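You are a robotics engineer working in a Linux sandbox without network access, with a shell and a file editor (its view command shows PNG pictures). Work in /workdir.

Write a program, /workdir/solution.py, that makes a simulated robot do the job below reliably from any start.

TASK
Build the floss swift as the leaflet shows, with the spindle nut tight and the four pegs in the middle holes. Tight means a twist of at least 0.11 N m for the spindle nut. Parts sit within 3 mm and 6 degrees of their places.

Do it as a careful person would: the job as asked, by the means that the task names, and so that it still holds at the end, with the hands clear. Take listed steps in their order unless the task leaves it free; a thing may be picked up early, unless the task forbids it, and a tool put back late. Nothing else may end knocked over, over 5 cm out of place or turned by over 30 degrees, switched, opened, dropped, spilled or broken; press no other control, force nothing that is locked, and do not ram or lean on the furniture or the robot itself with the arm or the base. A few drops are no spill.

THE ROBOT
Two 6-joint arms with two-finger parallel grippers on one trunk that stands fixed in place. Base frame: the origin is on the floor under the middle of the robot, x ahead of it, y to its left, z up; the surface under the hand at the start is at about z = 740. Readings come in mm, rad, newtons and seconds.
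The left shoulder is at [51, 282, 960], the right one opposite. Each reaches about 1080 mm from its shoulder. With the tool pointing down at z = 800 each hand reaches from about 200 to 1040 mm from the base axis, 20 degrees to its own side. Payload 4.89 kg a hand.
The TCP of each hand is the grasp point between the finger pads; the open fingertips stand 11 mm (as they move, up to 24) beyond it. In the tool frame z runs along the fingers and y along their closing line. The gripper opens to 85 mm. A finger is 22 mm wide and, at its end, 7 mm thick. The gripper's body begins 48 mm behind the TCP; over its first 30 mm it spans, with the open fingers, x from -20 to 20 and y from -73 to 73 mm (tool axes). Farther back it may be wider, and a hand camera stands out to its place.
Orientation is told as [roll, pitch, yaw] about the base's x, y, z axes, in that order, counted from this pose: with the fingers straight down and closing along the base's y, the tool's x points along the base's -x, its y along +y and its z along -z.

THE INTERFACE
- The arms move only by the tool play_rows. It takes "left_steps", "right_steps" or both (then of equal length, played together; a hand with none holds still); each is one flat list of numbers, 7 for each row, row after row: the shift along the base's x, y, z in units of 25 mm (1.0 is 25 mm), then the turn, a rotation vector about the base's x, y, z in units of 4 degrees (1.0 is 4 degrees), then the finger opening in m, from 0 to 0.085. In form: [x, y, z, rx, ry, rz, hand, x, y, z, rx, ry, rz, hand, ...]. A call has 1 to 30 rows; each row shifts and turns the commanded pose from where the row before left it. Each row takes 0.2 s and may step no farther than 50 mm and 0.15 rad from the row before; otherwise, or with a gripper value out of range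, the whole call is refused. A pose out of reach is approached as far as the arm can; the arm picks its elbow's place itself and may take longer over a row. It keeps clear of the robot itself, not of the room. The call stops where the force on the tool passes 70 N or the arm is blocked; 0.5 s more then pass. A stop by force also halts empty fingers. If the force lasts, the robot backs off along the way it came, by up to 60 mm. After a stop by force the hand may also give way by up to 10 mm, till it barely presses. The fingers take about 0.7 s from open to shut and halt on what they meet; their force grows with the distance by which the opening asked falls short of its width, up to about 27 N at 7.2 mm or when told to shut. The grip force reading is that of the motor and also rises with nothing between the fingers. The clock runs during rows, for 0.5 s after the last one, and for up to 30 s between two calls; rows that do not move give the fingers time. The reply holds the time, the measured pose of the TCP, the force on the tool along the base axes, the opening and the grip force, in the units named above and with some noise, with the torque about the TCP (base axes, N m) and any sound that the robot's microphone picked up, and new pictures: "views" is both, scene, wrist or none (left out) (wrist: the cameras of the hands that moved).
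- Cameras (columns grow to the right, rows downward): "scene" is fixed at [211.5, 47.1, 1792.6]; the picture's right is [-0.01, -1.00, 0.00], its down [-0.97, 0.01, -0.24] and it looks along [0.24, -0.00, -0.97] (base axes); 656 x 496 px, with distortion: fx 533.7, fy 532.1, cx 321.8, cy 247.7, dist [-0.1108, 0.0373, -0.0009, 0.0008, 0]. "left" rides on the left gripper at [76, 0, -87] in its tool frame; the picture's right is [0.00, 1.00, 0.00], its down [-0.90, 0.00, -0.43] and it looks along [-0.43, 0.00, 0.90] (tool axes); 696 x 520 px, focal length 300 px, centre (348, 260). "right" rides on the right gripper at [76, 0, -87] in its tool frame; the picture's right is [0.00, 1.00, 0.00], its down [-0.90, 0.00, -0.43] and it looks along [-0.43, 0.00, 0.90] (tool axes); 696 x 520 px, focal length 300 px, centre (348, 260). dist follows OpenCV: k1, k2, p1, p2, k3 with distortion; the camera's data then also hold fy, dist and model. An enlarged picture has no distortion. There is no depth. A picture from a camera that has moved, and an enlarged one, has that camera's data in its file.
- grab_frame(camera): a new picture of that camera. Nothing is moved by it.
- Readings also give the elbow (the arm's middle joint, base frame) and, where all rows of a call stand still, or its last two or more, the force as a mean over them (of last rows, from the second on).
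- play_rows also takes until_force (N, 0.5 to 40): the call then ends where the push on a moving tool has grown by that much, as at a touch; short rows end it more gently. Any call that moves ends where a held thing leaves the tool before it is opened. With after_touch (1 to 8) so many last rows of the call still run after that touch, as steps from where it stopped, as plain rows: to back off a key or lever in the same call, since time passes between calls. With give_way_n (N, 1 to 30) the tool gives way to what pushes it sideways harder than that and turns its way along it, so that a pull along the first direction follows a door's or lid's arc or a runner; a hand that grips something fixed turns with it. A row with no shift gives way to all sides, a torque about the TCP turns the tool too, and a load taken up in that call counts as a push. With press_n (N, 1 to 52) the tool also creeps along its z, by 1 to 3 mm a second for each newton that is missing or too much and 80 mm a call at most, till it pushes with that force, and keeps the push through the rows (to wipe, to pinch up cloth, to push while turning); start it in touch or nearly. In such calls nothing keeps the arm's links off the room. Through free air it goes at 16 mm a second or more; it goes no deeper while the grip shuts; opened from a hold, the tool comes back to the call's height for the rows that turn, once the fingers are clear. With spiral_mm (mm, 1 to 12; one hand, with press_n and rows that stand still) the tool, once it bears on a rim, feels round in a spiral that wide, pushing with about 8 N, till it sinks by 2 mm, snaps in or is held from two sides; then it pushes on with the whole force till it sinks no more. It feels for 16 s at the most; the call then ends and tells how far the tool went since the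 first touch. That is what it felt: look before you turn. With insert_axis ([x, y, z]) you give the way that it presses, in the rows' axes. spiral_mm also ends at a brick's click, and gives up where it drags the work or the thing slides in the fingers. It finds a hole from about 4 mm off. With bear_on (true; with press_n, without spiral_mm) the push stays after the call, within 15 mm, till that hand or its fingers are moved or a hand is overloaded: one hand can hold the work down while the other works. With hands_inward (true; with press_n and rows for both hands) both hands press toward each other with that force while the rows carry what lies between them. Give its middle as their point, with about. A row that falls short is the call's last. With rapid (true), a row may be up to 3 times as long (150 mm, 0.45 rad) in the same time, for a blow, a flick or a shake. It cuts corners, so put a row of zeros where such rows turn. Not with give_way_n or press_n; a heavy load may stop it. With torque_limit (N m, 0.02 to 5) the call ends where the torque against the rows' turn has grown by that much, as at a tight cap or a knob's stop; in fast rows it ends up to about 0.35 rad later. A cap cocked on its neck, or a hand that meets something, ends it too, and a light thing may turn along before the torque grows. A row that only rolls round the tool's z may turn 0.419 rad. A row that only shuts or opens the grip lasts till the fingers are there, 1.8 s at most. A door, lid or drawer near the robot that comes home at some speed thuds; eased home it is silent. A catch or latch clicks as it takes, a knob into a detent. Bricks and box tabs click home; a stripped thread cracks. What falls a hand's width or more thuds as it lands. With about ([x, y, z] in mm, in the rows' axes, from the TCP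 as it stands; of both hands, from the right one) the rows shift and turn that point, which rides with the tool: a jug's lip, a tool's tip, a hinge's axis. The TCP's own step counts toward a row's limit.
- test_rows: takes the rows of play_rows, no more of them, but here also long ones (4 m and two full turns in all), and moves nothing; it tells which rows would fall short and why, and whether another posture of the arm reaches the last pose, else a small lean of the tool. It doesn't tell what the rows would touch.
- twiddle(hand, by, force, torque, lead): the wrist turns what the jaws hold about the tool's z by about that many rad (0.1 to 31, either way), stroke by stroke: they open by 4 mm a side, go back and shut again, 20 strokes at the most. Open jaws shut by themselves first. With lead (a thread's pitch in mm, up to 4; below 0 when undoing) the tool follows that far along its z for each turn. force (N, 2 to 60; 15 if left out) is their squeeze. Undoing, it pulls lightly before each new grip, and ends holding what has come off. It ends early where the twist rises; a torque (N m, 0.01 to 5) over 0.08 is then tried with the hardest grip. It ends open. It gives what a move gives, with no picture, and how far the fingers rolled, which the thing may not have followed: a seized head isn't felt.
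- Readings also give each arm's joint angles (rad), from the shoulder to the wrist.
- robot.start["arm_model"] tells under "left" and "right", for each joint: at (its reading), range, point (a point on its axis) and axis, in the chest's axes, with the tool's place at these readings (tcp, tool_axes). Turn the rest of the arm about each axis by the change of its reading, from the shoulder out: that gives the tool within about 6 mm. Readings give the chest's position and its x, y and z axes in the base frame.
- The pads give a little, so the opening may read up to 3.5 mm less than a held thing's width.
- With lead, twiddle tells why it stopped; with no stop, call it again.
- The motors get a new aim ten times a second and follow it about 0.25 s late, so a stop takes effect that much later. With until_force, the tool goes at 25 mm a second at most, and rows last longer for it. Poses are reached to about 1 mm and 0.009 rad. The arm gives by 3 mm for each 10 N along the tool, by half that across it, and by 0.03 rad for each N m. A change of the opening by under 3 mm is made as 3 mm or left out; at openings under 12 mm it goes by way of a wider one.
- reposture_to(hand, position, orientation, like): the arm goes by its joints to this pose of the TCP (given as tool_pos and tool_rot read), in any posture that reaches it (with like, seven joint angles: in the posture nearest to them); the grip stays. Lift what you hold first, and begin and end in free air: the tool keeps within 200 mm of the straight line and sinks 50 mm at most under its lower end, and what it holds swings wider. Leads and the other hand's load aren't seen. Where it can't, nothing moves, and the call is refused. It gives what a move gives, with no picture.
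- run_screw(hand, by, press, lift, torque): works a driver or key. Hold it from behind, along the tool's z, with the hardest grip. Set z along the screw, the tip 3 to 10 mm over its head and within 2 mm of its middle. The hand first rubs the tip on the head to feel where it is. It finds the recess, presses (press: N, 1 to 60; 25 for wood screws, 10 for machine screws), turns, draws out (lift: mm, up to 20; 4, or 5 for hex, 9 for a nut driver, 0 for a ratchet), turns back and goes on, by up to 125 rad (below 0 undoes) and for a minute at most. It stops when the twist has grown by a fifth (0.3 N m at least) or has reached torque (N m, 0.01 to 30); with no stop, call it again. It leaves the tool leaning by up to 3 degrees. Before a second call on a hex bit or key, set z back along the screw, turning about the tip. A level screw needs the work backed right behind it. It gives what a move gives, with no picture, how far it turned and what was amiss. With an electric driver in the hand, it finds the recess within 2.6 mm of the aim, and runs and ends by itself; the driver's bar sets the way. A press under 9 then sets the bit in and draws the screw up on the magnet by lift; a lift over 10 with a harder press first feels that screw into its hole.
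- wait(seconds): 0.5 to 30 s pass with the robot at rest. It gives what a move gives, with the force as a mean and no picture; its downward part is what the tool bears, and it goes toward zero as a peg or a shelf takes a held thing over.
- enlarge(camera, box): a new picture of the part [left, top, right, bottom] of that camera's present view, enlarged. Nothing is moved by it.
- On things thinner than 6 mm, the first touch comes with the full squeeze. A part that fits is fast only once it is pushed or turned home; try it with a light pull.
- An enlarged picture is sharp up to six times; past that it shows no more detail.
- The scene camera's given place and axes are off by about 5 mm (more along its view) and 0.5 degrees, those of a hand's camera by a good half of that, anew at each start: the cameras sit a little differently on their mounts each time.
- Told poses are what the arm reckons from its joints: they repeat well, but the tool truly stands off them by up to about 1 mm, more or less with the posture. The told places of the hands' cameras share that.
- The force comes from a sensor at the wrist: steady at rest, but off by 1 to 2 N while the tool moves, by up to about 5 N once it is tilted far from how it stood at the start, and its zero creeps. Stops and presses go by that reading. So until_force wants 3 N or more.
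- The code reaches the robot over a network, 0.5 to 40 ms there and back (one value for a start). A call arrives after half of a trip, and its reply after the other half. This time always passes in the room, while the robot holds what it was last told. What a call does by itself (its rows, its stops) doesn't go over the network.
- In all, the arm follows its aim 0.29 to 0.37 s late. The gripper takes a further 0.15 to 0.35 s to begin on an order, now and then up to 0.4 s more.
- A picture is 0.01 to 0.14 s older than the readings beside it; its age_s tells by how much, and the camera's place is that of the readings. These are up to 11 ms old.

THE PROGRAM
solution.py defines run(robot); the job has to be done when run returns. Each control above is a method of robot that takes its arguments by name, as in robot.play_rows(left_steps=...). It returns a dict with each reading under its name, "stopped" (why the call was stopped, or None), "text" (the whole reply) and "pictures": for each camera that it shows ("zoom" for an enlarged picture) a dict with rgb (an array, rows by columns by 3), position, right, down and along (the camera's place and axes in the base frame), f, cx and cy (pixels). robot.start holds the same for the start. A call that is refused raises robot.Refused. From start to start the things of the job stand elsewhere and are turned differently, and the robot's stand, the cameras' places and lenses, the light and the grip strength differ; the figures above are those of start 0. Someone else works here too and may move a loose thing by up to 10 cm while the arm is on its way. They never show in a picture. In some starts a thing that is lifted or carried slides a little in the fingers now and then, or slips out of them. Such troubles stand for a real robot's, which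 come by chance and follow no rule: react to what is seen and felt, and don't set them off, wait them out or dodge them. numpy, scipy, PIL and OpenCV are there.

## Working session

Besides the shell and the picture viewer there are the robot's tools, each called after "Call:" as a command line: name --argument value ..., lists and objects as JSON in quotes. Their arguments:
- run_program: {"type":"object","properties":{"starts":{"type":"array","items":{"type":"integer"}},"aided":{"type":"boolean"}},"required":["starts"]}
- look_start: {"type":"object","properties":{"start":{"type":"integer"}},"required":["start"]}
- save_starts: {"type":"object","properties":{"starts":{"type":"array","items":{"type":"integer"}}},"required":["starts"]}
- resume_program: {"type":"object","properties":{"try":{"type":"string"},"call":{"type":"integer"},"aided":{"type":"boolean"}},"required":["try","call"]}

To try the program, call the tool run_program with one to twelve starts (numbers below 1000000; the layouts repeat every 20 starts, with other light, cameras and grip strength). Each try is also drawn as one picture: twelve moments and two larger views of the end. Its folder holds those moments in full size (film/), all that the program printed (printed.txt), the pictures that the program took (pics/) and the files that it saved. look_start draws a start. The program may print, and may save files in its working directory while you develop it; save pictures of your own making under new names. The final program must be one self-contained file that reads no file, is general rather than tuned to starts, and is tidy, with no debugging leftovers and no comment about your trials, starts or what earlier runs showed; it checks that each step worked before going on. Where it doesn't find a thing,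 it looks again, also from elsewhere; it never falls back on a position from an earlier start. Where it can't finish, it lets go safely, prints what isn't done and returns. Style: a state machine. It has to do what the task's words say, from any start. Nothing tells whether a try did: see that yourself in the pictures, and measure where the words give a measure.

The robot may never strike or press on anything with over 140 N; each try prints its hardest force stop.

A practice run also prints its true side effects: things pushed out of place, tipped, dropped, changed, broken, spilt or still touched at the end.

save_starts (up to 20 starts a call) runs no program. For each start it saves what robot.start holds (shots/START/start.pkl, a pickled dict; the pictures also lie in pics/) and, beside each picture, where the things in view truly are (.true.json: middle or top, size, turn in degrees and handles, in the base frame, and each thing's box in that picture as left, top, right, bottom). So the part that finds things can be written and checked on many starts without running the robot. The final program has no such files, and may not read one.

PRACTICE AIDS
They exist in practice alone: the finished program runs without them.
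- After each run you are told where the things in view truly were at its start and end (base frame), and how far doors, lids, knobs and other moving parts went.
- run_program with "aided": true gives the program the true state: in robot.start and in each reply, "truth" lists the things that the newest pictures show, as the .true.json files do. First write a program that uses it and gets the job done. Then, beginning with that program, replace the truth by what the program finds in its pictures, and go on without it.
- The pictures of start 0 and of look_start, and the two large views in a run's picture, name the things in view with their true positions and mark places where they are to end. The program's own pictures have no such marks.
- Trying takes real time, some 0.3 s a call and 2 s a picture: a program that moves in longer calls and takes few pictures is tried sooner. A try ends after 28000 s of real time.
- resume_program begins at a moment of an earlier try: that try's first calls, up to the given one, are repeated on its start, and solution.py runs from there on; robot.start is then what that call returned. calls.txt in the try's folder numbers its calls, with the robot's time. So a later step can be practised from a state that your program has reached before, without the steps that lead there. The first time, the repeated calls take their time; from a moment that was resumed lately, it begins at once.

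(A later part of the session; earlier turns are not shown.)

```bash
        pitches = [0] if is_level and (axis[2] > 0 or shape in (HUB, WASHER)) else \\
            [aligned, *np.array([-30, -22, -10, 0, 20, 40]) * DEGREE]
        for pitch in pitches:
            askew = wrap(tilt + pitch, np.pi if shape in (HUB, WASHER) else 2 * np.pi)
            cost = 4 * abs(askew) + 6 * (askew < -32 * DEGREE) + 6 * (askew > 63 * DEGREE)
            yield cost, attitude(carry(thing.at, middle * Z), yaw, pitch), width, depths


def grasps(holds):
    """Each hold at several depths, and with the fingers wide or close by the thing."""
    for cost, middle, width, depths in holds:
        for rank, depth in enumerate(depths):
            for extra, spare, aside in ((0, 22, 0), (1, 11, 0), (1, 14, 5.3), (1, 14, -5.3)):
                tool = middle @ pose((0, aside, depth - fingertip(width)))
                yield Choice(cost + awkwardness(tool) + 1.5 * rank + extra, tool, width + spare, width)


def placings(hand, seat, width, radial=None):
    """Ways to bring a hand's load to a seat; radial is a line along which the fingers should open."""
    shape = hand.load.shape
    turns = [pose(turn=yaw * Z) for yaw in YAWS] if shape.is_round else [pose(), AROUND]
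    if shape in (HUB, WASHER):
        turns += [turn @ OVER for turn in turns]
    for turn in turns:
        tool = seat @ turn @ inverse(hand.load.at)
        cost = awkwardness(tool) + norm(turn_between(hand.aim, tool)) / 2 - 3 * tool[2, 0]
        if radial is not None and lean(tool) < 15 * DEGREE:
            cost += 6 * abs(radial @ tool[:3, 0])
        if -tool[2, 2] > np.cos((25 if shape is NUT else 66) * DEGREE):
            yield Choice(cost, tool, width + 13, width)


def body_points(hand):
    """Points on a hand and its load, in the tool frame."""
    points = hand_points(round(max(hand.opening, hand.grip)))
    return np.r_[points, hand.load.points] if hand.load else points


def is_clear(hand, tools, obstacles, margin):
    points = body_points(hand)
    return all(obstacles.clearance(carry(tool, points), margin) >= margin for tool in tools)


def route(hand, goal, obstacles):
    """Up, across and down to a goal, no higher than it takes to pass over everything."""
    ends = hand.aim, goal
    lowest = [carry(end, body_points(hand))[:, 2].min() for end in ends]
    for height in TABLE_TOP + np.arange(48, 400, 12):
        first, last = (raised(end, max(0, height - low)) for end, low in zip(ends, lowest))
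        if is_clear(hand, [first] + hand.path(first, last, 25.0, 0.2), obstacles, 10):
            return first, last, goal
    raise Setback('there is no free way')


def viewpoint(hand, tool, marks, obstacles):
    """The pose moved aside just so far that neither hand nor load hides the marks."""
    blind = gripper(round(hand.opening)) + hand.load.solids
    for distance in (16, 26, 38, 50):
        for angle in np.array([180, 135, 225, 90, 270, 0]) * DEGREE:
            aside = nudged(tool, distance * level(yaw_of(tool) + np.pi + angle))
            eye = carry(aside, hand.mount[:3, 3])
            if not blind.at(aside).hide(eye, marks, 1.5).any() and is_clear(hand, [aside], obstacles, 5):
                return aside
    return raised(tool, 25)


''')

open('src/g_builder.py','w').write('''# ----------------------------------------------------------------------------------- the job

Step = namedtuple('Step', 'name shape base seat')
CROSSWISE = pose(turn=90 * DEGREE * Z) @ OVER
FOOT, LOWER, UPPER = 'spindle foot', 'lower arm', 'upper arm'
STEPS = [Step('cross foot', CROSS_FOOT, FOOT, CROSSWISE),
         Step('hub', HUB, FOOT, pose(24 * Z)),
         Step('lower washer', WASHER, FOOT, pose(41.5 * Z)),
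         Step(LOWER, ARM, FOOT, pose(52 * Z)),
         Step(UPPER, ARM, LOWER, CROSSWISE),
         Step('upper washer', WASHER, FOOT, pose(62.5 * Z)),
         Step('spindle nut', NUT, FOOT, pose(73 * Z)),
         Step('first peg', PEG, LOWER, pose((PEG_HOLE, 0, 33.5))),
         Step('second peg', PEG, LOWER, pose((-PEG_HOLE, 0, 33.5))),
         Step('third peg', PEG, UPPER, OVER @ pose((PEG_HOLE, 0, 33.5))),
         Step('fourth peg', PEG, UPPER, OVER @ pose((-PEG_HOLE, 0, 33.5)))]

SURE = 0.55                         # merit of a fit that is believed
PATIENCE = 8                        # setbacks in one step before the job is given up
THREAD = 6.0                        # how far the nut runs down, at 1 mm a turn
TIGHT = 0.18                        # N m


class Builder:
    """The state machine: each state is a method that gives the next one."""

    def __init__(self, robot):
        self.robot = robot
        self.hands = self.left, self.right = Hand(robot, 'left'), Hand(robot, 'right')
        self.hand = self.left
        self.board, self.room = None, TABLE
        self.built, self.loose, self.doubted = {}, [], []
        self.thing = self.choice = None
        self.setbacks = Counter()
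        self.is_trued = False

    def run(self):
        state = self.locate
        while state:
            try:
                state = state()
            except (Setback, self.robot.Refused) as trouble:
                print(f'{self.step.name if self.step else "last look"}: {trouble}')
                self.setbacks[self.step and self.step.name] += 1
                state = None if state == self.give_up else self.recover

    # What is known

    @property
    def step(self):
        return next((step for step in STEPS if step.name not in self.built), None)

    @property
    def foot(self):
        return self.built[FOOT]

    def things(self, *without):
        return [thing for thing in (self.board, *self.built.values(), *self.loose)
                if thing and thing not in without]

    def obstacles(self, *without):
        return solids_of(self.things(*without)) + self.room

    def seat(self, step):
        return levelled(self.built[step.base].at @ step.seat)

    def fit(self, thing, views, starts, reach, slack):
        """Fits a thing anew near the starts, or raises a setback."""
        others = solids_of(self.things(thing) + [hand.held for hand in self.hands if hand.load])
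        fit = match(views, thing.shape, starts, reach, slack, others, axes=thing.at[:3, :3])
        if fit.merit < SURE:
            raise Setback(f'the {thing.shape.name} is not where it was expected')
        return fit.at

    def shift(self, name, at):
        """Notes a built part's new pose, and that of everything which moves along with it."""
        moved = at @ inverse(self.built[name].at)
        riders = [step.name for step in STEPS if name == FOOT or {LOWER, UPPER} & {step.name, step.base}]
        for other in {name, *riders} & set(self.built):
            self.built[other].at = moved @ self.built[other].at

    def refit_foot(self, views):
        starts = [nudged(self.foot.at, turn=yaw * DEGREE * Z) for yaw in (0, -3, 3, -7, 7, -12, 12, -18, 18)]
        self.shift(FOOT, self.fit(self.foot, views, starts, 8.0, LYING_FLAT))

    def refit_arm(self, name, views, turns=range(-12, 13, 2)):
        """Fits an arm, which turns freely on the spindle and rocks a little."""
        arm, axis = self.built[name], carry(self.foot.at, 52 * Z)
        centred = levelled(nudged(arm.at, axis - arm.place))
        starts = [nudged(centred, turn=yaw * DEGREE * Z) for yaw in turns]
        self.shift(name, self.fit(arm, views, starts, 4.0, (2, 2, 0.5, 0.5, 0.5, 3)))

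    def refit_load(self, view):
        """Sees how the load lies in the fingers now."""
        hand = self.hand
        held, pads = hand.held, carry(hand.tool, 12 * Z)
        starts = [nudged(held.at, drop * Z, pitch * DEGREE * hand.tool[:3, 1], pads)
                  for drop in (0, -4, -8, 4) for pitch in (0, -5, 5, -11, 11)]
        fit = match([view], held.shape, starts, 7.0, (3, 1, 3, 1, 5, 1), Solids(), 4, hand.tool[:3, :3])
        if fit.merit < SURE:
            raise Setback(f'the {held.shape.name} is not seen in the hand')
        hand.load.at = inverse(hand.tool) @ fit.at

    # Ways

    def travel(self, hand, goal, *without):
        hand.move(*route(hand, goal, self.obstacles(*without)))

    def post(self, hand, ahead, aside, height):
        """A pose on a hand's own side of the board's middle."""
        return attitude(carry(self.board.at, 195 * Y) * (1, 1, 0) + (ahead, hand.side * aside, TABLE_TOP + height), 0)

    def park(self, hand):
        self.travel(hand, self.post(hand, -80, 430, 300))

    def use(self, hand):
        """Makes a hand the working one and gets the other out of its way."""
        other = self.left if hand is self.right else self.right
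        if abs(other.aim[1, 3] - self.foot.place[1]) < 380:
            self.park(other)
        self.hand = hand

    def withdraw(self, hand, height=TABLE_TOP + 150):
        """Straight up, until the fingertips or the load are over everything."""
        lowest = carry(hand.aim, body_points(hand))[:, 2].min()
        hand.move(raised(hand.aim, max(0, height - lowest)), pace=CARRYING)

    def take_hold(self, choice, *without):
        """Comes down on a thing and shuts the fingers on it."""
        hand = self.hand
        hand.grip = choice.opening
        self.travel(hand, raised(choice.tool, 30))
        if hand.feel(choice.tool) > 3:
            raise Setback('the fingers met something on the way down')
        hand.set_fingers(0)
        if not -3.5 < hand.opening - choice.width < 2:
            hand.set_fingers(choice.opening)
            raise Setback('the fingers did not shut on the part')

    # States: finding things

    def locate(self):
        """Calibrates the cameras and finds the board by its rack of pegs."""
        unsure = list(self.hands)
        for ahead in (500, 650, 380):
            for hand in self.hands:
                above = attitude((ahead, 20 + 200 * hand.side, TABLE_TOP + 360), 0)
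                hand.move(raised(hand.aim, max(0, above[2, 3] - hand.aim[2, 3])), above)
            unsure = [hand for hand in unsure if not hand.calibrate()]
            views = [hand.look() for hand in self.hands]
            pegs = [tube(130, (0, 2000), *place[:2]) for view in views
                    for place, _, score in spots(view, PEG, [], TABLE, 1) if score > 0.6]
            boards = [board for area in pegs[:2] for board in search(views, [BOARD], [], area)]
            if boards and not unsure:
                self.board = boards[0]
                self.board.at = refine(views, BOARD, self.board.at, LYING_FLAT, Solids(), 3.0).at
                back = self.board.solids.skin(1000.0)[:, 0].max()
                leaflet = box((0, 200), (-1000, 1000), (70, 340)).at(pose((back + 18, 0, TABLE_TOP), 36 * DEGREE * Y))
                self.room = TABLE + leaflet
                self.area = box((0, back + 70), self.board.place[1] + np.array([-700, 900]), (0, 2000))
                return self.survey
        raise Setback('the board is not to be seen')

    def survey(self):
        """Looks over the table, from further places until the part for the next step is seen."""
        remembered, self.loose = self.loose, []
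        for ahead, aside, height in ((-35, 220, 280), (70, 250, 300), (-90, 480, 330), (60, 480, 330), (-130, 200, 330)):
            for hand in self.hands:
                hand.grip = hand.grip if hand.load else WIDE_OPEN
                self.withdraw(hand)
                hand.move(*route(hand, self.post(hand, ahead, aside, height), self.obstacles() + solids_of(remembered)))
            views = [hand.look() for hand in self.hands]
            held = [hand.held for hand in self.hands if hand.load]
            if aside == 220 or FOOT not in self.built:
                self.find_swift(views, held)
            if FOOT not in self.built:
                continue
            wanted = Counter(step.shape for step in STEPS if step.name not in self.built)
            wanted.subtract(thing.shape for thing in self.loose + held)
            self.loose += search(views, sorted(wanted.elements(), key=lambda shape: shape.is_round),
                                 self.things() + held + self.doubted, self.area)
            if held or not self.step or self.candidates():
                return self.choose
        self.doubted = []
        raise Setback('the part is nowhere to be seen')

    def find_swift(self, views, held):
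        """Brings what is known of the spindle foot and the arms on it up to date."""
        if FOOT not in self.built:
            self.built.update((FOOT, foot) for foot in search(views, [SPINDLE_FOOT], self.things(), self.area))
            return
        try:
            self.refit_foot(views)
        except Setback:
            for foot in search(views, [SPINDLE_FOOT], [self.board] + held, self.area):
                is_reversed = foot.at[:3, 0] @ self.foot.at[:3, 0] < 0
                self.shift(FOOT, foot.at @ AROUND if is_reversed else foot.at)
        if LOWER in self.built:
            self.refit_arm(LOWER, views, range(-88, 89, 2))

    def candidates(self):
        """The loose things that would do for the next step, the handiest first."""
        step = self.step
        seat = self.seat(step)
        things = [thing for thing in self.loose if thing.shape is step.shape]
        return sorted(things, key=lambda thing: norm(thing.place - seat[:3, 3])
                      + 500 * norm(thing.at[:3, 2] - seat[:3, 2]) * (thing.shape in (ARM, PEG)))

    def choose(self):
        """Decides what comes next."""
        if self.hand.load:
            self.use(self.hand)
            return self.align
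        if not self.step:
            return self.inspect
        if self.step.shape is PEG and not self.is_trued:
            return self.true_up
        if not self.candidates():
            return self.survey
        self.thing = self.candidates()[0]
        self.use(self.left if self.thing.place[1] > self.foot.place[1] else self.right)
        return self.approach

    # States: taking a part

    def approach(self):
        """Measures the part from two places, the second right over it, and plans the grasp."""
        hand, thing = self.hand, self.thing
        hand.grip = min(thing.shape.width + 22, WIDE_OPEN)
        yaw = 0 if thing.shape.is_round else wrap(heading(thing.at), np.pi)
        goal = attitude(thing.place * (1, 1, 0) + 40 * level(yaw) - 45 * hand.side * level(yaw + np.pi / 2)
                        + (self.obstacles().near(thing.place[None], 110).tops()[:-1].max() + 50) * Z, yaw)
        views = []
        for _ in range(4):
            self.travel(hand, goal)
            views[1:] = [hand.look(thing.points)]
            self.measure(thing, views)
            holds = round_holds(thing) if thing.shape.is_round else bar_holds(thing, (36, 52, 70))
            self.choice = best_choice(hand, grasps(holds), self.obstacles(thing), thing.solids)
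            if not self.choice:
                return self.shove
            goal, hand.grip = raised(self.choice.tool, 38), self.choice.opening
            if len(views) == 2 and norm(goal[:3, 3] - hand.aim[:3, 3]) < 15 and norm(turn_between(goal, hand.aim)) < 0.3:
                break
        return self.pick

    def measure(self, thing, views):
        """Fits a loose thing, whichever way it lies, and its close neighbours."""
        if len(views) > 1 or thing.shape is PEG:
            starts = [raised(thing.at, rise) for rise in (0, -3, 3, -7, 7)]
        else:
            starts = [thing.at]
        if thing.shape in (HUB, NUT, WASHER):
            starts += resting(views[0].eye, thing.place, thing.shape, postures(thing.shape, False)[0],
                              self.obstacles(thing))
        elif not thing.shape.is_round:
            starts += [start @ OVER for start in starts]
        try:
            thing.at = self.fit(thing, views, starts, 10.0, (5, 5, 5, 6, 6, 3))
        except Setback:
            self.doubted.append(thing)
            raise
        for other in self.loose:
            if other is not thing and not other.shape.is_round and other.solids.clearance(thing.points) < 28:
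                other.at = self.fit(other, views, [other.at], 5.0, (3, 3, 1, 0.5, 0.5, 2))

    def pick(self):
        """Grips the part and lifts it."""
        hand, thing = self.hand, self.thing
        if not thing.shape.is_round and thing.at[2, 2] * self.seat(self.step)[2, 2] < 0:
            raise Setback(f'the {thing.shape.name} lies the wrong way up')
        self.take_hold(self.choice)
        self.loose.remove(thing)
        hold = inverse(hand.tool) @ thing.at
        hand.load = Thing(thing.shape, nudged(hold, -hold[1, 3] * Y))
        hand.move(raised(hand.aim, 25), pace=8.0)
        if hand.opening < self.choice.width - 4:
            raise Setback(f'the {thing.shape.name} slipped out of the fingers')
        return self.align

    def shove(self):
        raise Setback('there is no room for the fingers')

    # States: fitting a part

    def plan_placing(self):
        """How the load goes to its seat, and how far above that it still hangs free."""
        hand, step = self.hand, self.step
        seat, radial = self.seat(step), None
        if step.shape is PEG:
            radial, depth = unit((seat[:3, 3] - self.foot.place) * (1, 1, 0)), PEG_STEM
        else:
            depth = self.foot.place[2] + TIP - seat[2, 3] + step.shape.height / 2
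        short = {NUT: THREAD - 0.5, PEG: 1.5}.get(step.shape, 0.7)
        choice = best_choice(hand, placings(hand, raised(seat, short), hand.opening, radial), self.obstacles())
        return choice, depth - short

    def align(self):
        """Carries the load close to its seat and measures the two in the same picture."""
        hand, step = self.hand, self.step
        self.choice, depth = self.plan_placing()
        if not self.choice:
            return self.set_down
        entry = carry(self.seat(step), -25.5 * Z) if step.shape is PEG else carry(self.foot.at, TIP * Z)
        marks = entry + ring(5.0, 0)[:, :3]
        self.travel(hand, viewpoint(hand, raised(self.choice.tool, depth + 12), marks, self.obstacles()))
        held = hand.held
        core = held.points[norm((held.points - held.place)[:, :2], axis=1) < 45]
        views = [hand.look(np.r_[core, entry + ring(22.0, 0)[:, :3]]), hand.look()]
        self.refit_load(views[0])
        if step.base == FOOT:
            self.refit_foot(views)
        else:
            self.refit_arm(step.base, views)
        self.choice, depth = self.plan_placing()
        if not self.choice:
            return self.set_down
        hand.move(raised(self.choice.tool, max(depth + 8, hand.aim[2, 3] - self.choice.tool[2, 3])),
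                  raised(self.choice.tool, depth + 3), pace=12.0)
        return self.insert_peg if step.shape is PEG else self.thread

    def thread(self):
        """Lowers the load over the spindle, feeling a little to the sides where it catches."""
        hand, goal = self.hand, self.choice.tool
        for aside in np.array([0 * X, X, -X, Y, -Y]) * 0.7:
            if aside.any():
                hand.move(raised(hand.aim, 2), nudged(goal, aside + (hand.aim[2, 3] + 2 - goal[2, 3]) * Z))
            if hand.feel(nudged(goal, aside), 5.0) < 2:
                return self.start_nut if self.step.shape is NUT else self.release
        raise Setback('the part did not go down the spindle')

    def insert_peg(self):
        """Enters the peg half way, and goes on only if it is not tipping the arm."""
        hand, goal, arm = self.hand, self.choice.tool, self.built[self.step.base]
        hole = carry(self.seat(self.step), -25.5 * Z)
        if hand.feel(raised(goal, 5.5), 3.0) < 2:
            down = unit(np.cross(Z, hole - arm.place))
            starts = [nudged(arm.at, turn=tilt * DEGREE * down) for tilt in (0, 2, 4)]
            views = [hand.look(hole + ring(40.0, 0)[:, :3]), hand.look()]
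            tipped = self.fit(arm, views, starts, 2.0, (0.3, 0.3, 0.3, 1, 3, 2))
            if hole[2] - carry(tipped @ inverse(arm.at), hole)[2] < 3 and hand.feel(goal, 3.0) < 3:
                return self.release
        hand.move(raised(hand.aim, 20), pace=CREEPING)
        raise Setback('the peg missed its hole')

    def release(self):
        """Lets go of the part and sees that it sits in its place."""
        hand, step = self.hand, self.step
        hand.let_go(self.choice.opening)
        seat = self.seat(step)
        part = Thing(step.shape, seat)
        self.withdraw(hand, max(part.points[:, 2].max(), self.foot.place[2] + TIP) + 15)
        self.built[step.name] = part
        try:
            self.check(step, [hand.look(part.points)])
        except Setback:
            del self.built[step.name]
            raise
        self.doubted = []
        return self.choose

    def check(self, step, views):
        """Raises a setback unless the step's part is seen in its place."""
        part, seat = self.built[step.name], self.seat(step)
        starts = [nudged(seat, rise * Z) for rise in (0, 4, 8)]
        at = self.fit(part, views, starts, 3.0, (1, 1, 3, 2, 2, 3))
        off, turn = at[:3, 3] - seat[:3, 3], turn_between(seat, at)
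        if abs(off[2]) > 2.5 or norm(off[:2]) > 4 or (not step.shape.is_round and norm(turn) > 8 * DEGREE):
            raise Setback(f'the {step.name} is not seated')
        if step.shape is ARM:
            part.at = nudged(seat, turn=turn[2] * Z)

    def set_down(self):
        raise Setback('the part is held askew')

    # States: the nut

    def wind(self, angle, sink, spin, **limits):
        """Turns the hand about the spindle while it sinks; gives False if a limit ended that."""
        hand, count = self.hand, int(abs(angle) / spin) + 1
        return hand.play([nudged(hand.aim, -sink * share * Z, angle * share * Z, self.foot.place)
                          for share in np.arange(1, count + 1) / count], **limits)

    def start_nut(self):
        """Gives the nut its first part of a turn, as it is held."""
        hand = self.hand
        angle = min(hand.roll(hand.aim) + ROLL_LIMIT, 2.0)
        self.wind(-angle, 0.8, 0.13)
        hand.move(raised(hand.aim, 0.8))
        hand.let_go(NUT.width + 12)
        self.run_down = angle / (2 * np.pi)
        return self.screw

    def regrip_nut(self, push):
        """Takes the nut anew with the wrist wound back, and bears down so that the swift stays put."""
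        hand = self.hand
        place = self.seat(self.step)[:3, 3] + (max(THREAD - self.run_down, 0) - 3 + fingertip(NUT.width)) * Z
        hand.set_fingers(NUT.width + 12)
        hand.move(attitude(place, yaw_of(hand.aim)))
        self.wind(ROLL_LIMIT - hand.roll(hand.aim), 0, 0.41)
        hand.set_fingers(0)
        if abs(hand.opening - NUT.width) > 3:
            hand.set_fingers(NUT.width + 12)
            raise Setback('the nut is no longer on the spindle')
        self.idle_torque = hand.torque[2]
        hand.move(raised(hand.aim, -push))

    def screw(self):
        """Runs the nut down, stroke by stroke, until it meets the spindle's shoulder."""
        hand, stroke = self.hand, 2 * ROLL_LIMIT
        while self.run_down < THREAD + 3:
            is_near = self.run_down > THREAD - 2
            self.regrip_nut(3.5 if is_near else 1.0)
            before = hand.roll(hand.aim)
            is_free = self.wind(-stroke, stroke / (2 * np.pi), 0.19 if is_near else 0.41, torque_limit=0.08)
            self.run_down += (before - hand.roll(hand.tool)) / (2 * np.pi)
            if not is_free:
                return self.tighten
            hand.move(raised(hand.aim, 3.5 if is_near else 1.0))
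        hand.set_fingers(NUT.width + 12)
        raise Setback('the nut does not come tight')

    def tighten(self):
        """Turns the nut on in small steps until the wrist feels enough twist."""
        hand = self.hand
        if hand.roll(hand.aim) < 1.2 - ROLL_LIMIT:
            self.regrip_nut(0)
        hand.move(raised(hand.aim, -5))
        twists = [0, 0]
        for _ in range(16):
            turned = nudged(hand.aim, turn=-0.07 * Z, about=self.foot.place)
            hand.play([turned, turned])
            twists.append(hand.torque[2] - self.idle_torque)
            if np.mean(twists[-2:]) >= TIGHT:
                break
        hand.move(raised(hand.aim, 5))
        if np.mean(twists[-2:]) < 0.14:
            self.setbacks[self.step.name] += 1
            return self.screw if self.setbacks[self.step.name] < PATIENCE else self.give_up
        return self.release

    # States: finishing

    def view_swift(self):
        """Looks down on the whole swift and fits its foot and its arms."""
        hand = self.hand
        hand.grip = WIDE_OPEN
        self.travel(hand, attitude(self.foot.place + (15, 55 * hand.side, 195), 0))
        views = [hand.look()]
        self.refit_foot(views)
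        self.refit_arm(LOWER, views, range(-40, 41, 2))
        return views

    def true_up(self):
        """Turns the arms until they stand over the feet."""
        hand = self.hand
        for _ in range(3):
            self.view_swift()
            off = wrap(heading(self.built[LOWER].at) - heading(self.foot.at), np.pi)
            if abs(off) < DEGREE:
                break
            arms = [self.built[LOWER], self.built[UPPER]]
            holds = [hold for arm in arms for hold in bar_holds(arm, (105, 52))]
            choice = best_choice(hand, grasps(holds), self.obstacles(*arms), solids_of(arms))
            if not choice:
                break
            self.take_hold(choice)
            self.wind(-off, 0, 0.05)
            hand.set_fingers(choice.opening)
            self.shift(LOWER, nudged(self.built[LOWER].at, turn=-off * Z))
            self.withdraw(hand)
        self.is_trued = True
        return self.choose if self.step else self.finish

    def inspect(self):
        """Sees that every peg is still in its hole."""
        self.view_swift()
        for step in STEPS[-4:]:
            try:
                self.check(step, [self.hand.look(self.built[step.name].points)])
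            except Setback:
                del self.built[step.name]
                raise
        return self.true_up

    def finish(self):
        self.park(self.hand)
        print('The floss swift is built.')

    def recover(self):
        """Gets the working hand free, and looks at everything again."""
        if self.setbacks[self.step and self.step.name] >= PATIENCE:
            return self.give_up
        if not self.board:
            return self.locate
        hand = self.hand
        hand.play([hand.aim] * 2)
        if hand.load and hand.opening < 8:
            hand.load = None
        self.withdraw(hand)
        return self.survey

    def give_up(self):
        """Lets go of what is held, close over the table, and tells what is left."""
        print('Not done:', ', '.join(step.name for step in STEPS if step.name not in self.built) or 'the last look')
        self.withdraw(self.hand)


def run(robot):
    Builder(robot).run()
''')
E
cat > dev/hook.py <<'E'


# ---- development logging
import pickle as _pk, time as _tm, traceback as _tb
_S = dict(n=0, t=0.0, truth=[], views=0)
_NAMES = {'spindle foot':'spindle foot','cross foot':'cross foot','arm':'swift arm','hub':'wooden hub','washer':'nylon washer','spindle nut':'spindle nut','peg':'swift peg'}
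def _log(*a):
    with open('log.txt', 'a') as f: print(*a, file=f)
def _f(v, n=1): return '[' + ' '.join('%.*f' % (n, x) for x in v) + ']'
class _Robot:
    def __init__(s, r): s.r = r; s.start = r.start; s.Refused = r.Refused
    def __getattr__(s, name):
        def call(**k):
            r = getattr(s.r, name)(**k); _S['n'] += 1; _S['t'] = r.get('time_s', _S['t'])
            if 'truth' in r and r.get('pictures'): _S['truth'] = r['truth']
            if name == 'play_rows':
                h = 'left' if 'left_steps' in k else 'right'
                heard = [l for l in r['text'].split('\n') if l.startswith('heard')]
                _log('   c%d t%.1f %s n%d' % (_S['n'], _S['t'], h[0], len(k[h + '_steps']) // 7), _f(r[h + '_tool_pos']), _f(np.degrees(r[h + '_tool_rot'])), 'F', _f(r[h + '_wrist_force']), 'Tz %.2f' % r[h + '_wrist_torque'][2], 'o', r[h + '_opening'], 'g', r[h + '_grip_force'], *[a for a in k if 'steps' not in a], 'STOP ' + r['stopped'][:70] if r['stopped'] else '', *heard)
            if name == 'test_rows' and 'every row' not in r['text']: _log('   test', r['text'][:200].replace('\n', ' '))
            return r
        return call
_view_init = View.__init__
def _vi(self, picture, tool, mount, opening, cast=(0, 0, 0)):
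    _view_init(self, picture, tool, mount, opening, cast); self.n = _S['n']
    _pk.dump((picture, tool, mount, opening, cast, _S['truth']), open('v%03d.pkl' % _S['n'], 'wb'))
View.__init__ = _vi
_match = match
def match(views, shape, starts, reach, slack, others, tries=3, axes=np.eye(3)):
    t = _tm.process_time(); fit = _match(views, shape, starts, reach, slack, others, tries, axes)
    if _S.get('quiet'): return fit
    _S['m'] = _S.get('m', 0) + 1
    _pk.dump(([v.n for v in views], shape.name, starts, reach, slack, (others.poses, others.halves, others.rounds), tries, axes, fit.at), open('m%03d.pkl' % _S['m'], 'wb'))
    T = [np.array(x['centre']) - (33 * Z if shape is SPINDLE_FOOT else 0) for x in _S['truth'] if x['name'] == _NAMES.get(shape.name)]
    e = 'err ' + _f(min((fit.at[:3, 3] - c for c in T), key=norm)) if T else ''
    _log('      m%d' % _S['m'], shape.name, 'v', [v.n for v in views], 'merit %.2f seen %d' % (fit.merit, fit.seen), _f(fit.at[:3, 3]), 'tilt', _f(np.degrees(swing(np.copysign(Z, fit.at[2, 2]), fit.at[:3, 2]))[:2]), 'up' if fit.at[2, 2] > 0 else 'dn', 'yaw %.1f' % np.degrees(heading(fit.at)), 'd', _f(fit.at[:3, 3] - starts[0][:3, 3]), e, '%.2fs' % (_tm.process_time() - t))
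    return fit
_search = search
def search(views, wanted, known, area):
    _S['quiet'] = 1; t = _tm.process_time(); found = _search(views, wanted, known, area); _S['quiet'] = 0
    _log('      search v', [v.n for v in views], len(wanted), '%.1fs' % (_tm.process_time() - t), *['%s%s%d' % (x.shape.name[:9], _f(x.place, 0), np.degrees(np.arccos(np.clip(x.at[2, 2], -1, 1)))) for x in found])
    return found
_best = best_choice
def best_choice(hand, choices, obstacles, thing=Solids()):
    t = _tm.process_time(); c = _best(hand, choices, obstacles, thing)
    _log('      choice', c and ('cost %.1f room %.1f' % (c.cost, room_for(hand, c, obstacles, thing)), _f(c.tool[:3, 3]), 'yaw %d pitch %d open %d' % (np.degrees(yaw_of(c.tool)), np.degrees(np.arcsin(c.tool[2, 0])), c.opening)), '%.2fs' % (_tm.process_time() - t))
    return c
def _state(name):
    f = getattr(Builder, name)
    def g(self):
        _log('%s (%s) c%d t%.0f wall %.0f' % (name.upper(), self.step and self.step.name, _S['n'], _S['t'], _tm.time() - _S['w']))
        try: _pk.dump(dict(board=self.board and self.board.at, built={k: v.at for k, v in self.built.items()}, loose=[(x.shape.name, x.at) for x in self.loose], room=vars(self.room), area=vars(getattr(self, 'area', TABLE)), hand=self.hand.name, trued=self.is_trued, hands={h.name: (h.aim, h.grip, h.mount, h.cast, h.load and (h.load.shape.name, h.load.at)) for h in self.hands}, state=name), open('s%03d_%s.pkl' % (_S['n'], name), 'wb'))
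        except Exception as e: _log('no dump', e)
        try: return f(self)
        except Setback as e:
            _log('SETBACK', e); raise
    setattr(Builder, name, g)
for _n in 'locate survey choose approach pick shove align thread insert_peg release set_down start_nut screw tighten true_up inspect finish recover give_up turn_over resume_nut'.split():
    if hasattr(Builder, _n): _state(_n)
def run(robot):
    _S['w'] = _tm.time()
    try: Builder(_Robot(robot)).run()
    except Exception:
        _log(_tb.format_exc()); raise
    _log('END t%.0f wall %.0f' % (_S['t'], _tm.time() - _S['w']))
E
cat > dev/mk.sh <<'E'
#!/bin/bash
cd /workdir; cat src/[a-z]_*.py > solution.py; if [ "$1" != clean ]; then cat dev/hook.py >> solution.py; [ -n "$1" ] && cat dev/$1 >> solution.py; fi; python -c "import solution" && wc -l solution.py
E
chmod +x dev/mk.sh; cat > dev/stop1.py <<'E'
_choose = Builder.choose
Builder.choose = lambda self: None if 'hub' in self.built or sum(self.setbacks.values()) > 1 else _choose(self)
PATIENCE = 2
E
dev/mk.sh stop1.py; python -c "
import sys; sys.path.insert(0,'/workdir'); import solution as s; print(len(s.hand_points(50)))"
```

```text
1528 solution.py
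2171
```

Call:
run_program --starts '[0]' --aided true

```text
start 0: the program ran to its end; ended at 83 s after 56 calls; force stops 0; side effects: none; picture: runs/018_start0/film.png
truly, at the start (base frame, mm): cross foot middle [495.0, 295.0, 758.0], turned 0.0 degrees; wooden hub middle [538.0, -267.0, 764.0], turned -32.0 degrees; nylon washer middle [490.0, -175.0, 760.0], turned -90.0 degrees; nylon washer middle [570.0, -175.0, 760.0], turned -90.0 degrees; swift arm middle [503.0, 365.0, 757.0], turned 0.0 degrees; swift arm middle [503.0, 430.0, 757.0], turned 0.0 degrees; swift peg middle [405.0, -95.0, 790.0], turned -90.0 degrees; swift peg middle [465.0, -95.0, 790.0], turned -90.0 degrees; swift peg middle [525.0, -95.0, 790.0], turned -90.0 degrees; swift peg middle [585.0, -95.0, 790.0], turned -90.0 degrees; spindle nut middle [391.0, -141.0, 756.0], turned -129.0 degrees; teal t-shirt middle [915.0, -456.0, 768.0], its own corners (two of the hem, then the upper outer ends) [[852.0, -438.0, 742.0], [881.0, -525.0, 742.0], [911.0, -552.0, 741.0], [871.0, -374.0, 741.0]], the middle of its top edge [1015.0, -477.0, 742.0], 20% lying open; spindle foot middle [500.0, 100.0, 791.0], turned -90.0 degrees; floss swift board middle [495.0, 100.0, 752.0], turned -90.0 degrees; swift leaflet middle [819.0, 166.0, 873.0], turned -85.0 degrees; folded teal t-shirt middle [540.0, -625.0, 771.0], turned -89.0 degrees
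truly, at the end (base frame, mm): cross foot middle [501.0, 100.0, 758.0], turned 0.0 degrees; wooden hub middle [501.0, 99.0, 782.0], turned -30.0 degrees; nylon washer middle [490.0, -175.0, 760.0], turned -90.0 degrees; nylon washer middle [570.0, -175.0, 760.0], turned -90.0 degrees; swift arm middle [503.0, 365.0, 757.0], turned 0.0 degrees; swift arm middle [503.0, 430.0, 757.0], turned 0.0 degrees; swift peg middle [405.0, -95.0, 790.0], turned -90.0 degrees; swift peg middle [465.0, -95.0, 790.0], turned -90.0 degrees; swift peg middle [525.0, -95.0, 790.0], turned -90.0 degrees; swift peg middle [585.0, -95.0, 790.0], turned -90.0 degrees; spindle nut middle [391.0, -141.0, 756.0], turned -129.0 degrees; spindle foot middle [500.0, 100.0, 791.0], turned -90.0 degrees; floss swift board middle [495.0, 100.0, 752.0], turned -90.0 degrees; swift leaflet middle [819.0, 166.0, 873.0], turned -85.0 degrees
```

```bash
cd /workdir; cut -c1-250 runs/018_start0/log.txt
```

```text
LOCATE (cross foot) c0 t0 wall 0
   c1 t1.7 l n5 [499.7 219.9 1100.5] [-0.1 0.0 0.1] F [-0.5 0.0 0.3] Tz 0.01 o 85.3 g 0.0 
   c2 t4.6 r n11 [500.1 -180.1 1100.1] [0.0 0.0 0.0] F [0.1 -0.2 0.6] Tz -0.01 o 85.3 g 0.1 
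      search v [7, 8] 1 0.9s board[496 -96 757]0
      search v [7, 8] 1 0.8s board[496 -96 757]0
SURVEY (cross foot) c8 t5 wall 9
   c9 t8.3 l n1 [500.0 220.1 1100.3] [-0.1 0.0 0.1] F [0.0 -0.1 -0.3] Tz 0.00 o 85.3 g 0.1 
   c10 t9.9 l n5 [460.8 320.4 1019.9] [-0.1 0.0 0.1] F [0.3 -0.5 0.4] Tz 0.01 o 85.3 g 0.0 
   c11 t10.8 r n1 [500.3 -180.0 1100.0] [0.0 0.0 0.0] F [0.2 0.0 0.1] Tz -0.01 o 85.3 g 0.0 
   c12 t12.5 r n5 [460.4 -121.2 1020.5] [0.0 0.0 0.0] F [-0.2 -0.3 0.1] Tz -0.01 o 85.3 g 0.1 
      search v [13, 14] 1 0.7s spindle f[501 100 759]0
      search v [13, 14] 11 4.9s cross foo[496 294 758]179 arm[503 430 757]179 arm[503 365 757]0 hub[540 -267 764]0 washer[491 -175 762]15 washer[572 -175 760]2 spindle n[392 -141 757]2 peg[406 -95 795]0 peg[466 -95 793]0 peg[585 -95 793]1 peg[528 -94
CHOOSE (cross foot) c14 t12 wall 20
   c15 t20.3 r n7 [415.8 -330.2 1040.0] [0.0 0.0 0.0] F [0.7 -0.2 -0.4] Tz -0.01 o 85.3 g 0.1 
APPROACH (cross foot) c15 t20 wall 25
   c16 t22.6 l n8 [535.5 249.6 817.4] [-0.1 0.0 0.1] F [-0.2 0.3 0.5] Tz 0.00 o 62.3 g 0.1 
      m1 cross foot v [17] merit 0.83 seen 91 [495.2 294.9 757.0] tilt [-0.2 -0.2] dn yaw 0.1 d [-0.6 0.5 -1.4] err [0.2 -0.1 -1.0] 0.04s
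      choice ('cost 0.0 room 5.0', '[531.2 295.0 773.1]', 'yaw 0 pitch 0 open 62') 0.03s
   c19 t24.1 l n4 [531.2 295.5 811.4] [-0.1 0.0 0.1] F [0.2 -0.4 0.5] Tz 0.00 o 62.3 g 0.0 
      m2 cross foot v [17, 20] merit 0.87 seen 173 [495.3 294.6 757.7] tilt [-0.3 -0.0] dn yaw 0.2 d [0.0 -0.3 0.6] err [0.3 -0.4 -0.3] 0.11s
      choice ('cost 0.0 room 5.0', '[531.3 294.8 773.7]', 'yaw 0 pitch 0 open 62') 0.02s
PICK (cross foot) c21 t24 wall 29
   c22 t26.0 l n5 [531.2 295.6 804.3] [-0.1 0.0 0.1] F [-0.1 0.3 0.5] Tz 0.00 o 62.3 g 0.1 
   c23 t28.8 l n11 [531.2 295.4 774.8] [-0.1 0.0 0.1] F [-0.1 -0.3 0.3] Tz 0.00 o 62.3 g 0.2 until_force 
   c24 t31.0 l n1 [531.1 295.4 774.7] [-0.1 -0.1 0.1] F [0.1 0.3 0.4] Tz 0.01 o 40.0 g 26.4 
   c25 t32.9 l n6 [531.5 295.4 799.2] [-0.1 -0.1 0.1] F [-0.3 -0.3 -1.0] Tz -0.01 o 40.0 g 26.4 
ALIGN (cross foot) c25 t33 wall 39
      choice ('cost 0.0 room 4.8', '[536.9 100.0 776.2]', 'yaw 0 pitch 0 open 53') 0.02s
   c27 t37.4 l n18 [536.9 62.9 872.1] [0.1 -0.1 0.1] F [0.4 0.4 -1.0] Tz 0.00 o 40.0 g 27.1 
      m3 cross foot v [28] merit 0.75 seen 50 [501.0 62.7 854.8] tilt [-0.2 0.0] dn yaw 0.3 d [-0.1 -0.1 -0.2] err [-0.0 -0.3 -1.2] 0.06s
      m4 spindle foot v [28, 29] merit 0.90 seen 348 [500.5 99.7 757.4] tilt [-0.0 -0.0] up yaw 90.1 d [-0.6 -0.2 -1.1] err [0.5 -0.3 -0.6] 0.15s
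      choice ('cost 0.0 room 4.9', '[536.4 99.8 775.4]', 'yaw 0 pitch 0 open 53') 0.02s
   c31 t39.9 l n8 [536.2 100.7 861.9] [0.4 -0.1 0.1] F [0.0 -0.4 -0.6] Tz 0.00 o 40.0 g 27.0 
THREAD (cross foot) c31 t40 wall 50
   c32 t46.4 l n29 [536.7 100.5 775.2] [0.4 -0.1 0.1] F [0.1 0.0 -0.2] Tz 0.02 o 40.0 g 27.1 until_force 
RELEASE (cross foot) c32 t46 wall 64
   c33 t47.7 l n1 [536.7 100.5 775.2] [0.4 -0.1 0.1] F [0.0 0.1 0.9] Tz 0.01 o 53.6 g 0.0 
   c34 t50.0 l n8 [536.1 100.7 868.0] [0.4 -0.1 0.1] F [-0.2 0.0 -0.3] Tz -0.01 o 53.6 g 0.0 
      m5 cross foot v [35] merit 0.82 seen 75 [500.8 100.4 756.7] tilt [-0.1 -0.7] dn yaw -179.7 d [0.3 0.6 -0.7] err [-0.2 -0.6 -1.3] 0.04s
CHOOSE (hub) c35 t50 wall 69
   c36 t53.3 l n13 [415.2 530.5 1040.4] [0.1 0.0 0.0] F [-0.1 -0.5 0.0] Tz 0.00 o 53.6 g 0.1 
APPROACH (hub) c36 t53 wall 71
   c37 t55.8 r n9 [579.7 -222.7 829.0] [0.0 0.0 0.0] F [0.1 -0.9 -0.5] Tz -0.01 o 62.3 g 0.1 
      m6 hub v [38] merit 0.79 seen 101 [538.3 -267.0 764.5] tilt [0.1 -0.2] up yaw -0.0 d [-1.2 0.2 0.3] err [0.3 0.0 0.5] 0.30s
      choice ('cost 0.0 room 5.0', '[538.3 -267.0 780.0]', 'yaw 0 pitch 0 open 61') 0.02s
   c40 t57.7 r n4 [538.0 -267.7 818.1] [0.0 0.0 0.0] F [0.4 0.4 1.0] Tz -0.02 o 62.3 g 0.0 
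      m7 hub v [38, 41] merit 0.85 seen 203 [538.4 -267.0 764.3] tilt [0.1 -0.2] up yaw -2.3 d [0.0 -0.1 -0.2] err [0.4 -0.0 0.3] 0.57s
      choice ('cost 0.0 room 5.0', '[538.4 -267.0 779.8]', 'yaw 0 pitch 0 open 61') 0.03s
PICK (hub) c42 t58 wall 77
   c43 t59.6 r n3 [538.2 -267.6 810.1] [0.0 0.0 0.0] F [-0.1 0.6 0.3] Tz -0.01 o 62.3 g 0.2 
   c44 t62.5 r n11 [538.2 -267.5 779.8] [0.0 0.0 0.0] F [0.2 -0.2 0.3] Tz 0.00 o 62.3 g 0.1 until_force 
   c45 t64.0 r n1 [538.2 -267.5 779.7] [0.0 0.0 0.0] F [0.5 -0.5 0.2] Tz -0.01 o 39.2 g 26.7 
   c46 t65.8 r n6 [538.4 -267.3 805.1] [0.0 0.0 0.0] F [0.1 -0.3 -0.7] Tz -0.01 o 39.2 g 27.2 
ALIGN (hub) c46 t66 wall 86
      choice ('cost 0.0 room 5.0', '[500.4 99.8 797.5]', 'yaw 2 pitch 0 open 52') 0.03s
   c48 t72.2 r n28 [525.7 99.6 874.7] [0.1 0.1 2.4] F [0.8 -0.4 -0.3] Tz -0.01 o 39.2 g 26.8 
      m8 hub v [49] merit 0.79 seen 87 [525.5 99.6 859.5] tilt [-0.1 -0.2] up yaw 0.1 d [-0.4 -0.0 0.2] err [0.5 -0.4 0.5] 0.09s
      m9 spindle foot v [49, 50] merit 0.92 seen 358 [501.3 100.5 757.5] tilt [-0.0 -0.0] up yaw 90.0 d [0.7 0.8 0.1] err [1.3 0.5 -0.5] 0.16s
      choice ('cost 0.0 room 5.0', '[501.5 100.5 797.4]', 'yaw 2 pitch 0 open 52') 0.02s
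   c52 t74.6 r n7 [501.1 99.8 866.1] [0.1 0.1 2.4] F [0.1 -0.5 0.4] Tz -0.01 o 39.2 g 26.6 
THREAD (hub) c52 t75 wall 98
   c53 t79.9 r n23 [500.9 99.4 797.9] [0.2 0.1 2.4] F [0.1 -0.9 1.7] Tz 0.00 o 39.2 g 27.5 until_force 
RELEASE (hub) c53 t80 wall 109
   c54 t81.0 r n1 [501.0 99.7 796.9] [0.2 0.1 2.4] F [0.7 -0.3 0.1] Tz 0.00 o 52.6 g 0.0 
   c55 t82.8 r n6 [501.1 99.5 867.6] [0.2 0.1 2.4] F [0.9 0.3 0.4] Tz -0.01 o 52.6 g 0.0 
      m10 hub v [56] merit 0.84 seen 96 [501.0 99.6 782.8] tilt [0.1 -0.2] up yaw 90.0 d [-0.2 -1.0 1.2] err [0.0 0.6 0.8] 0.04s
END t83 wall 113
```

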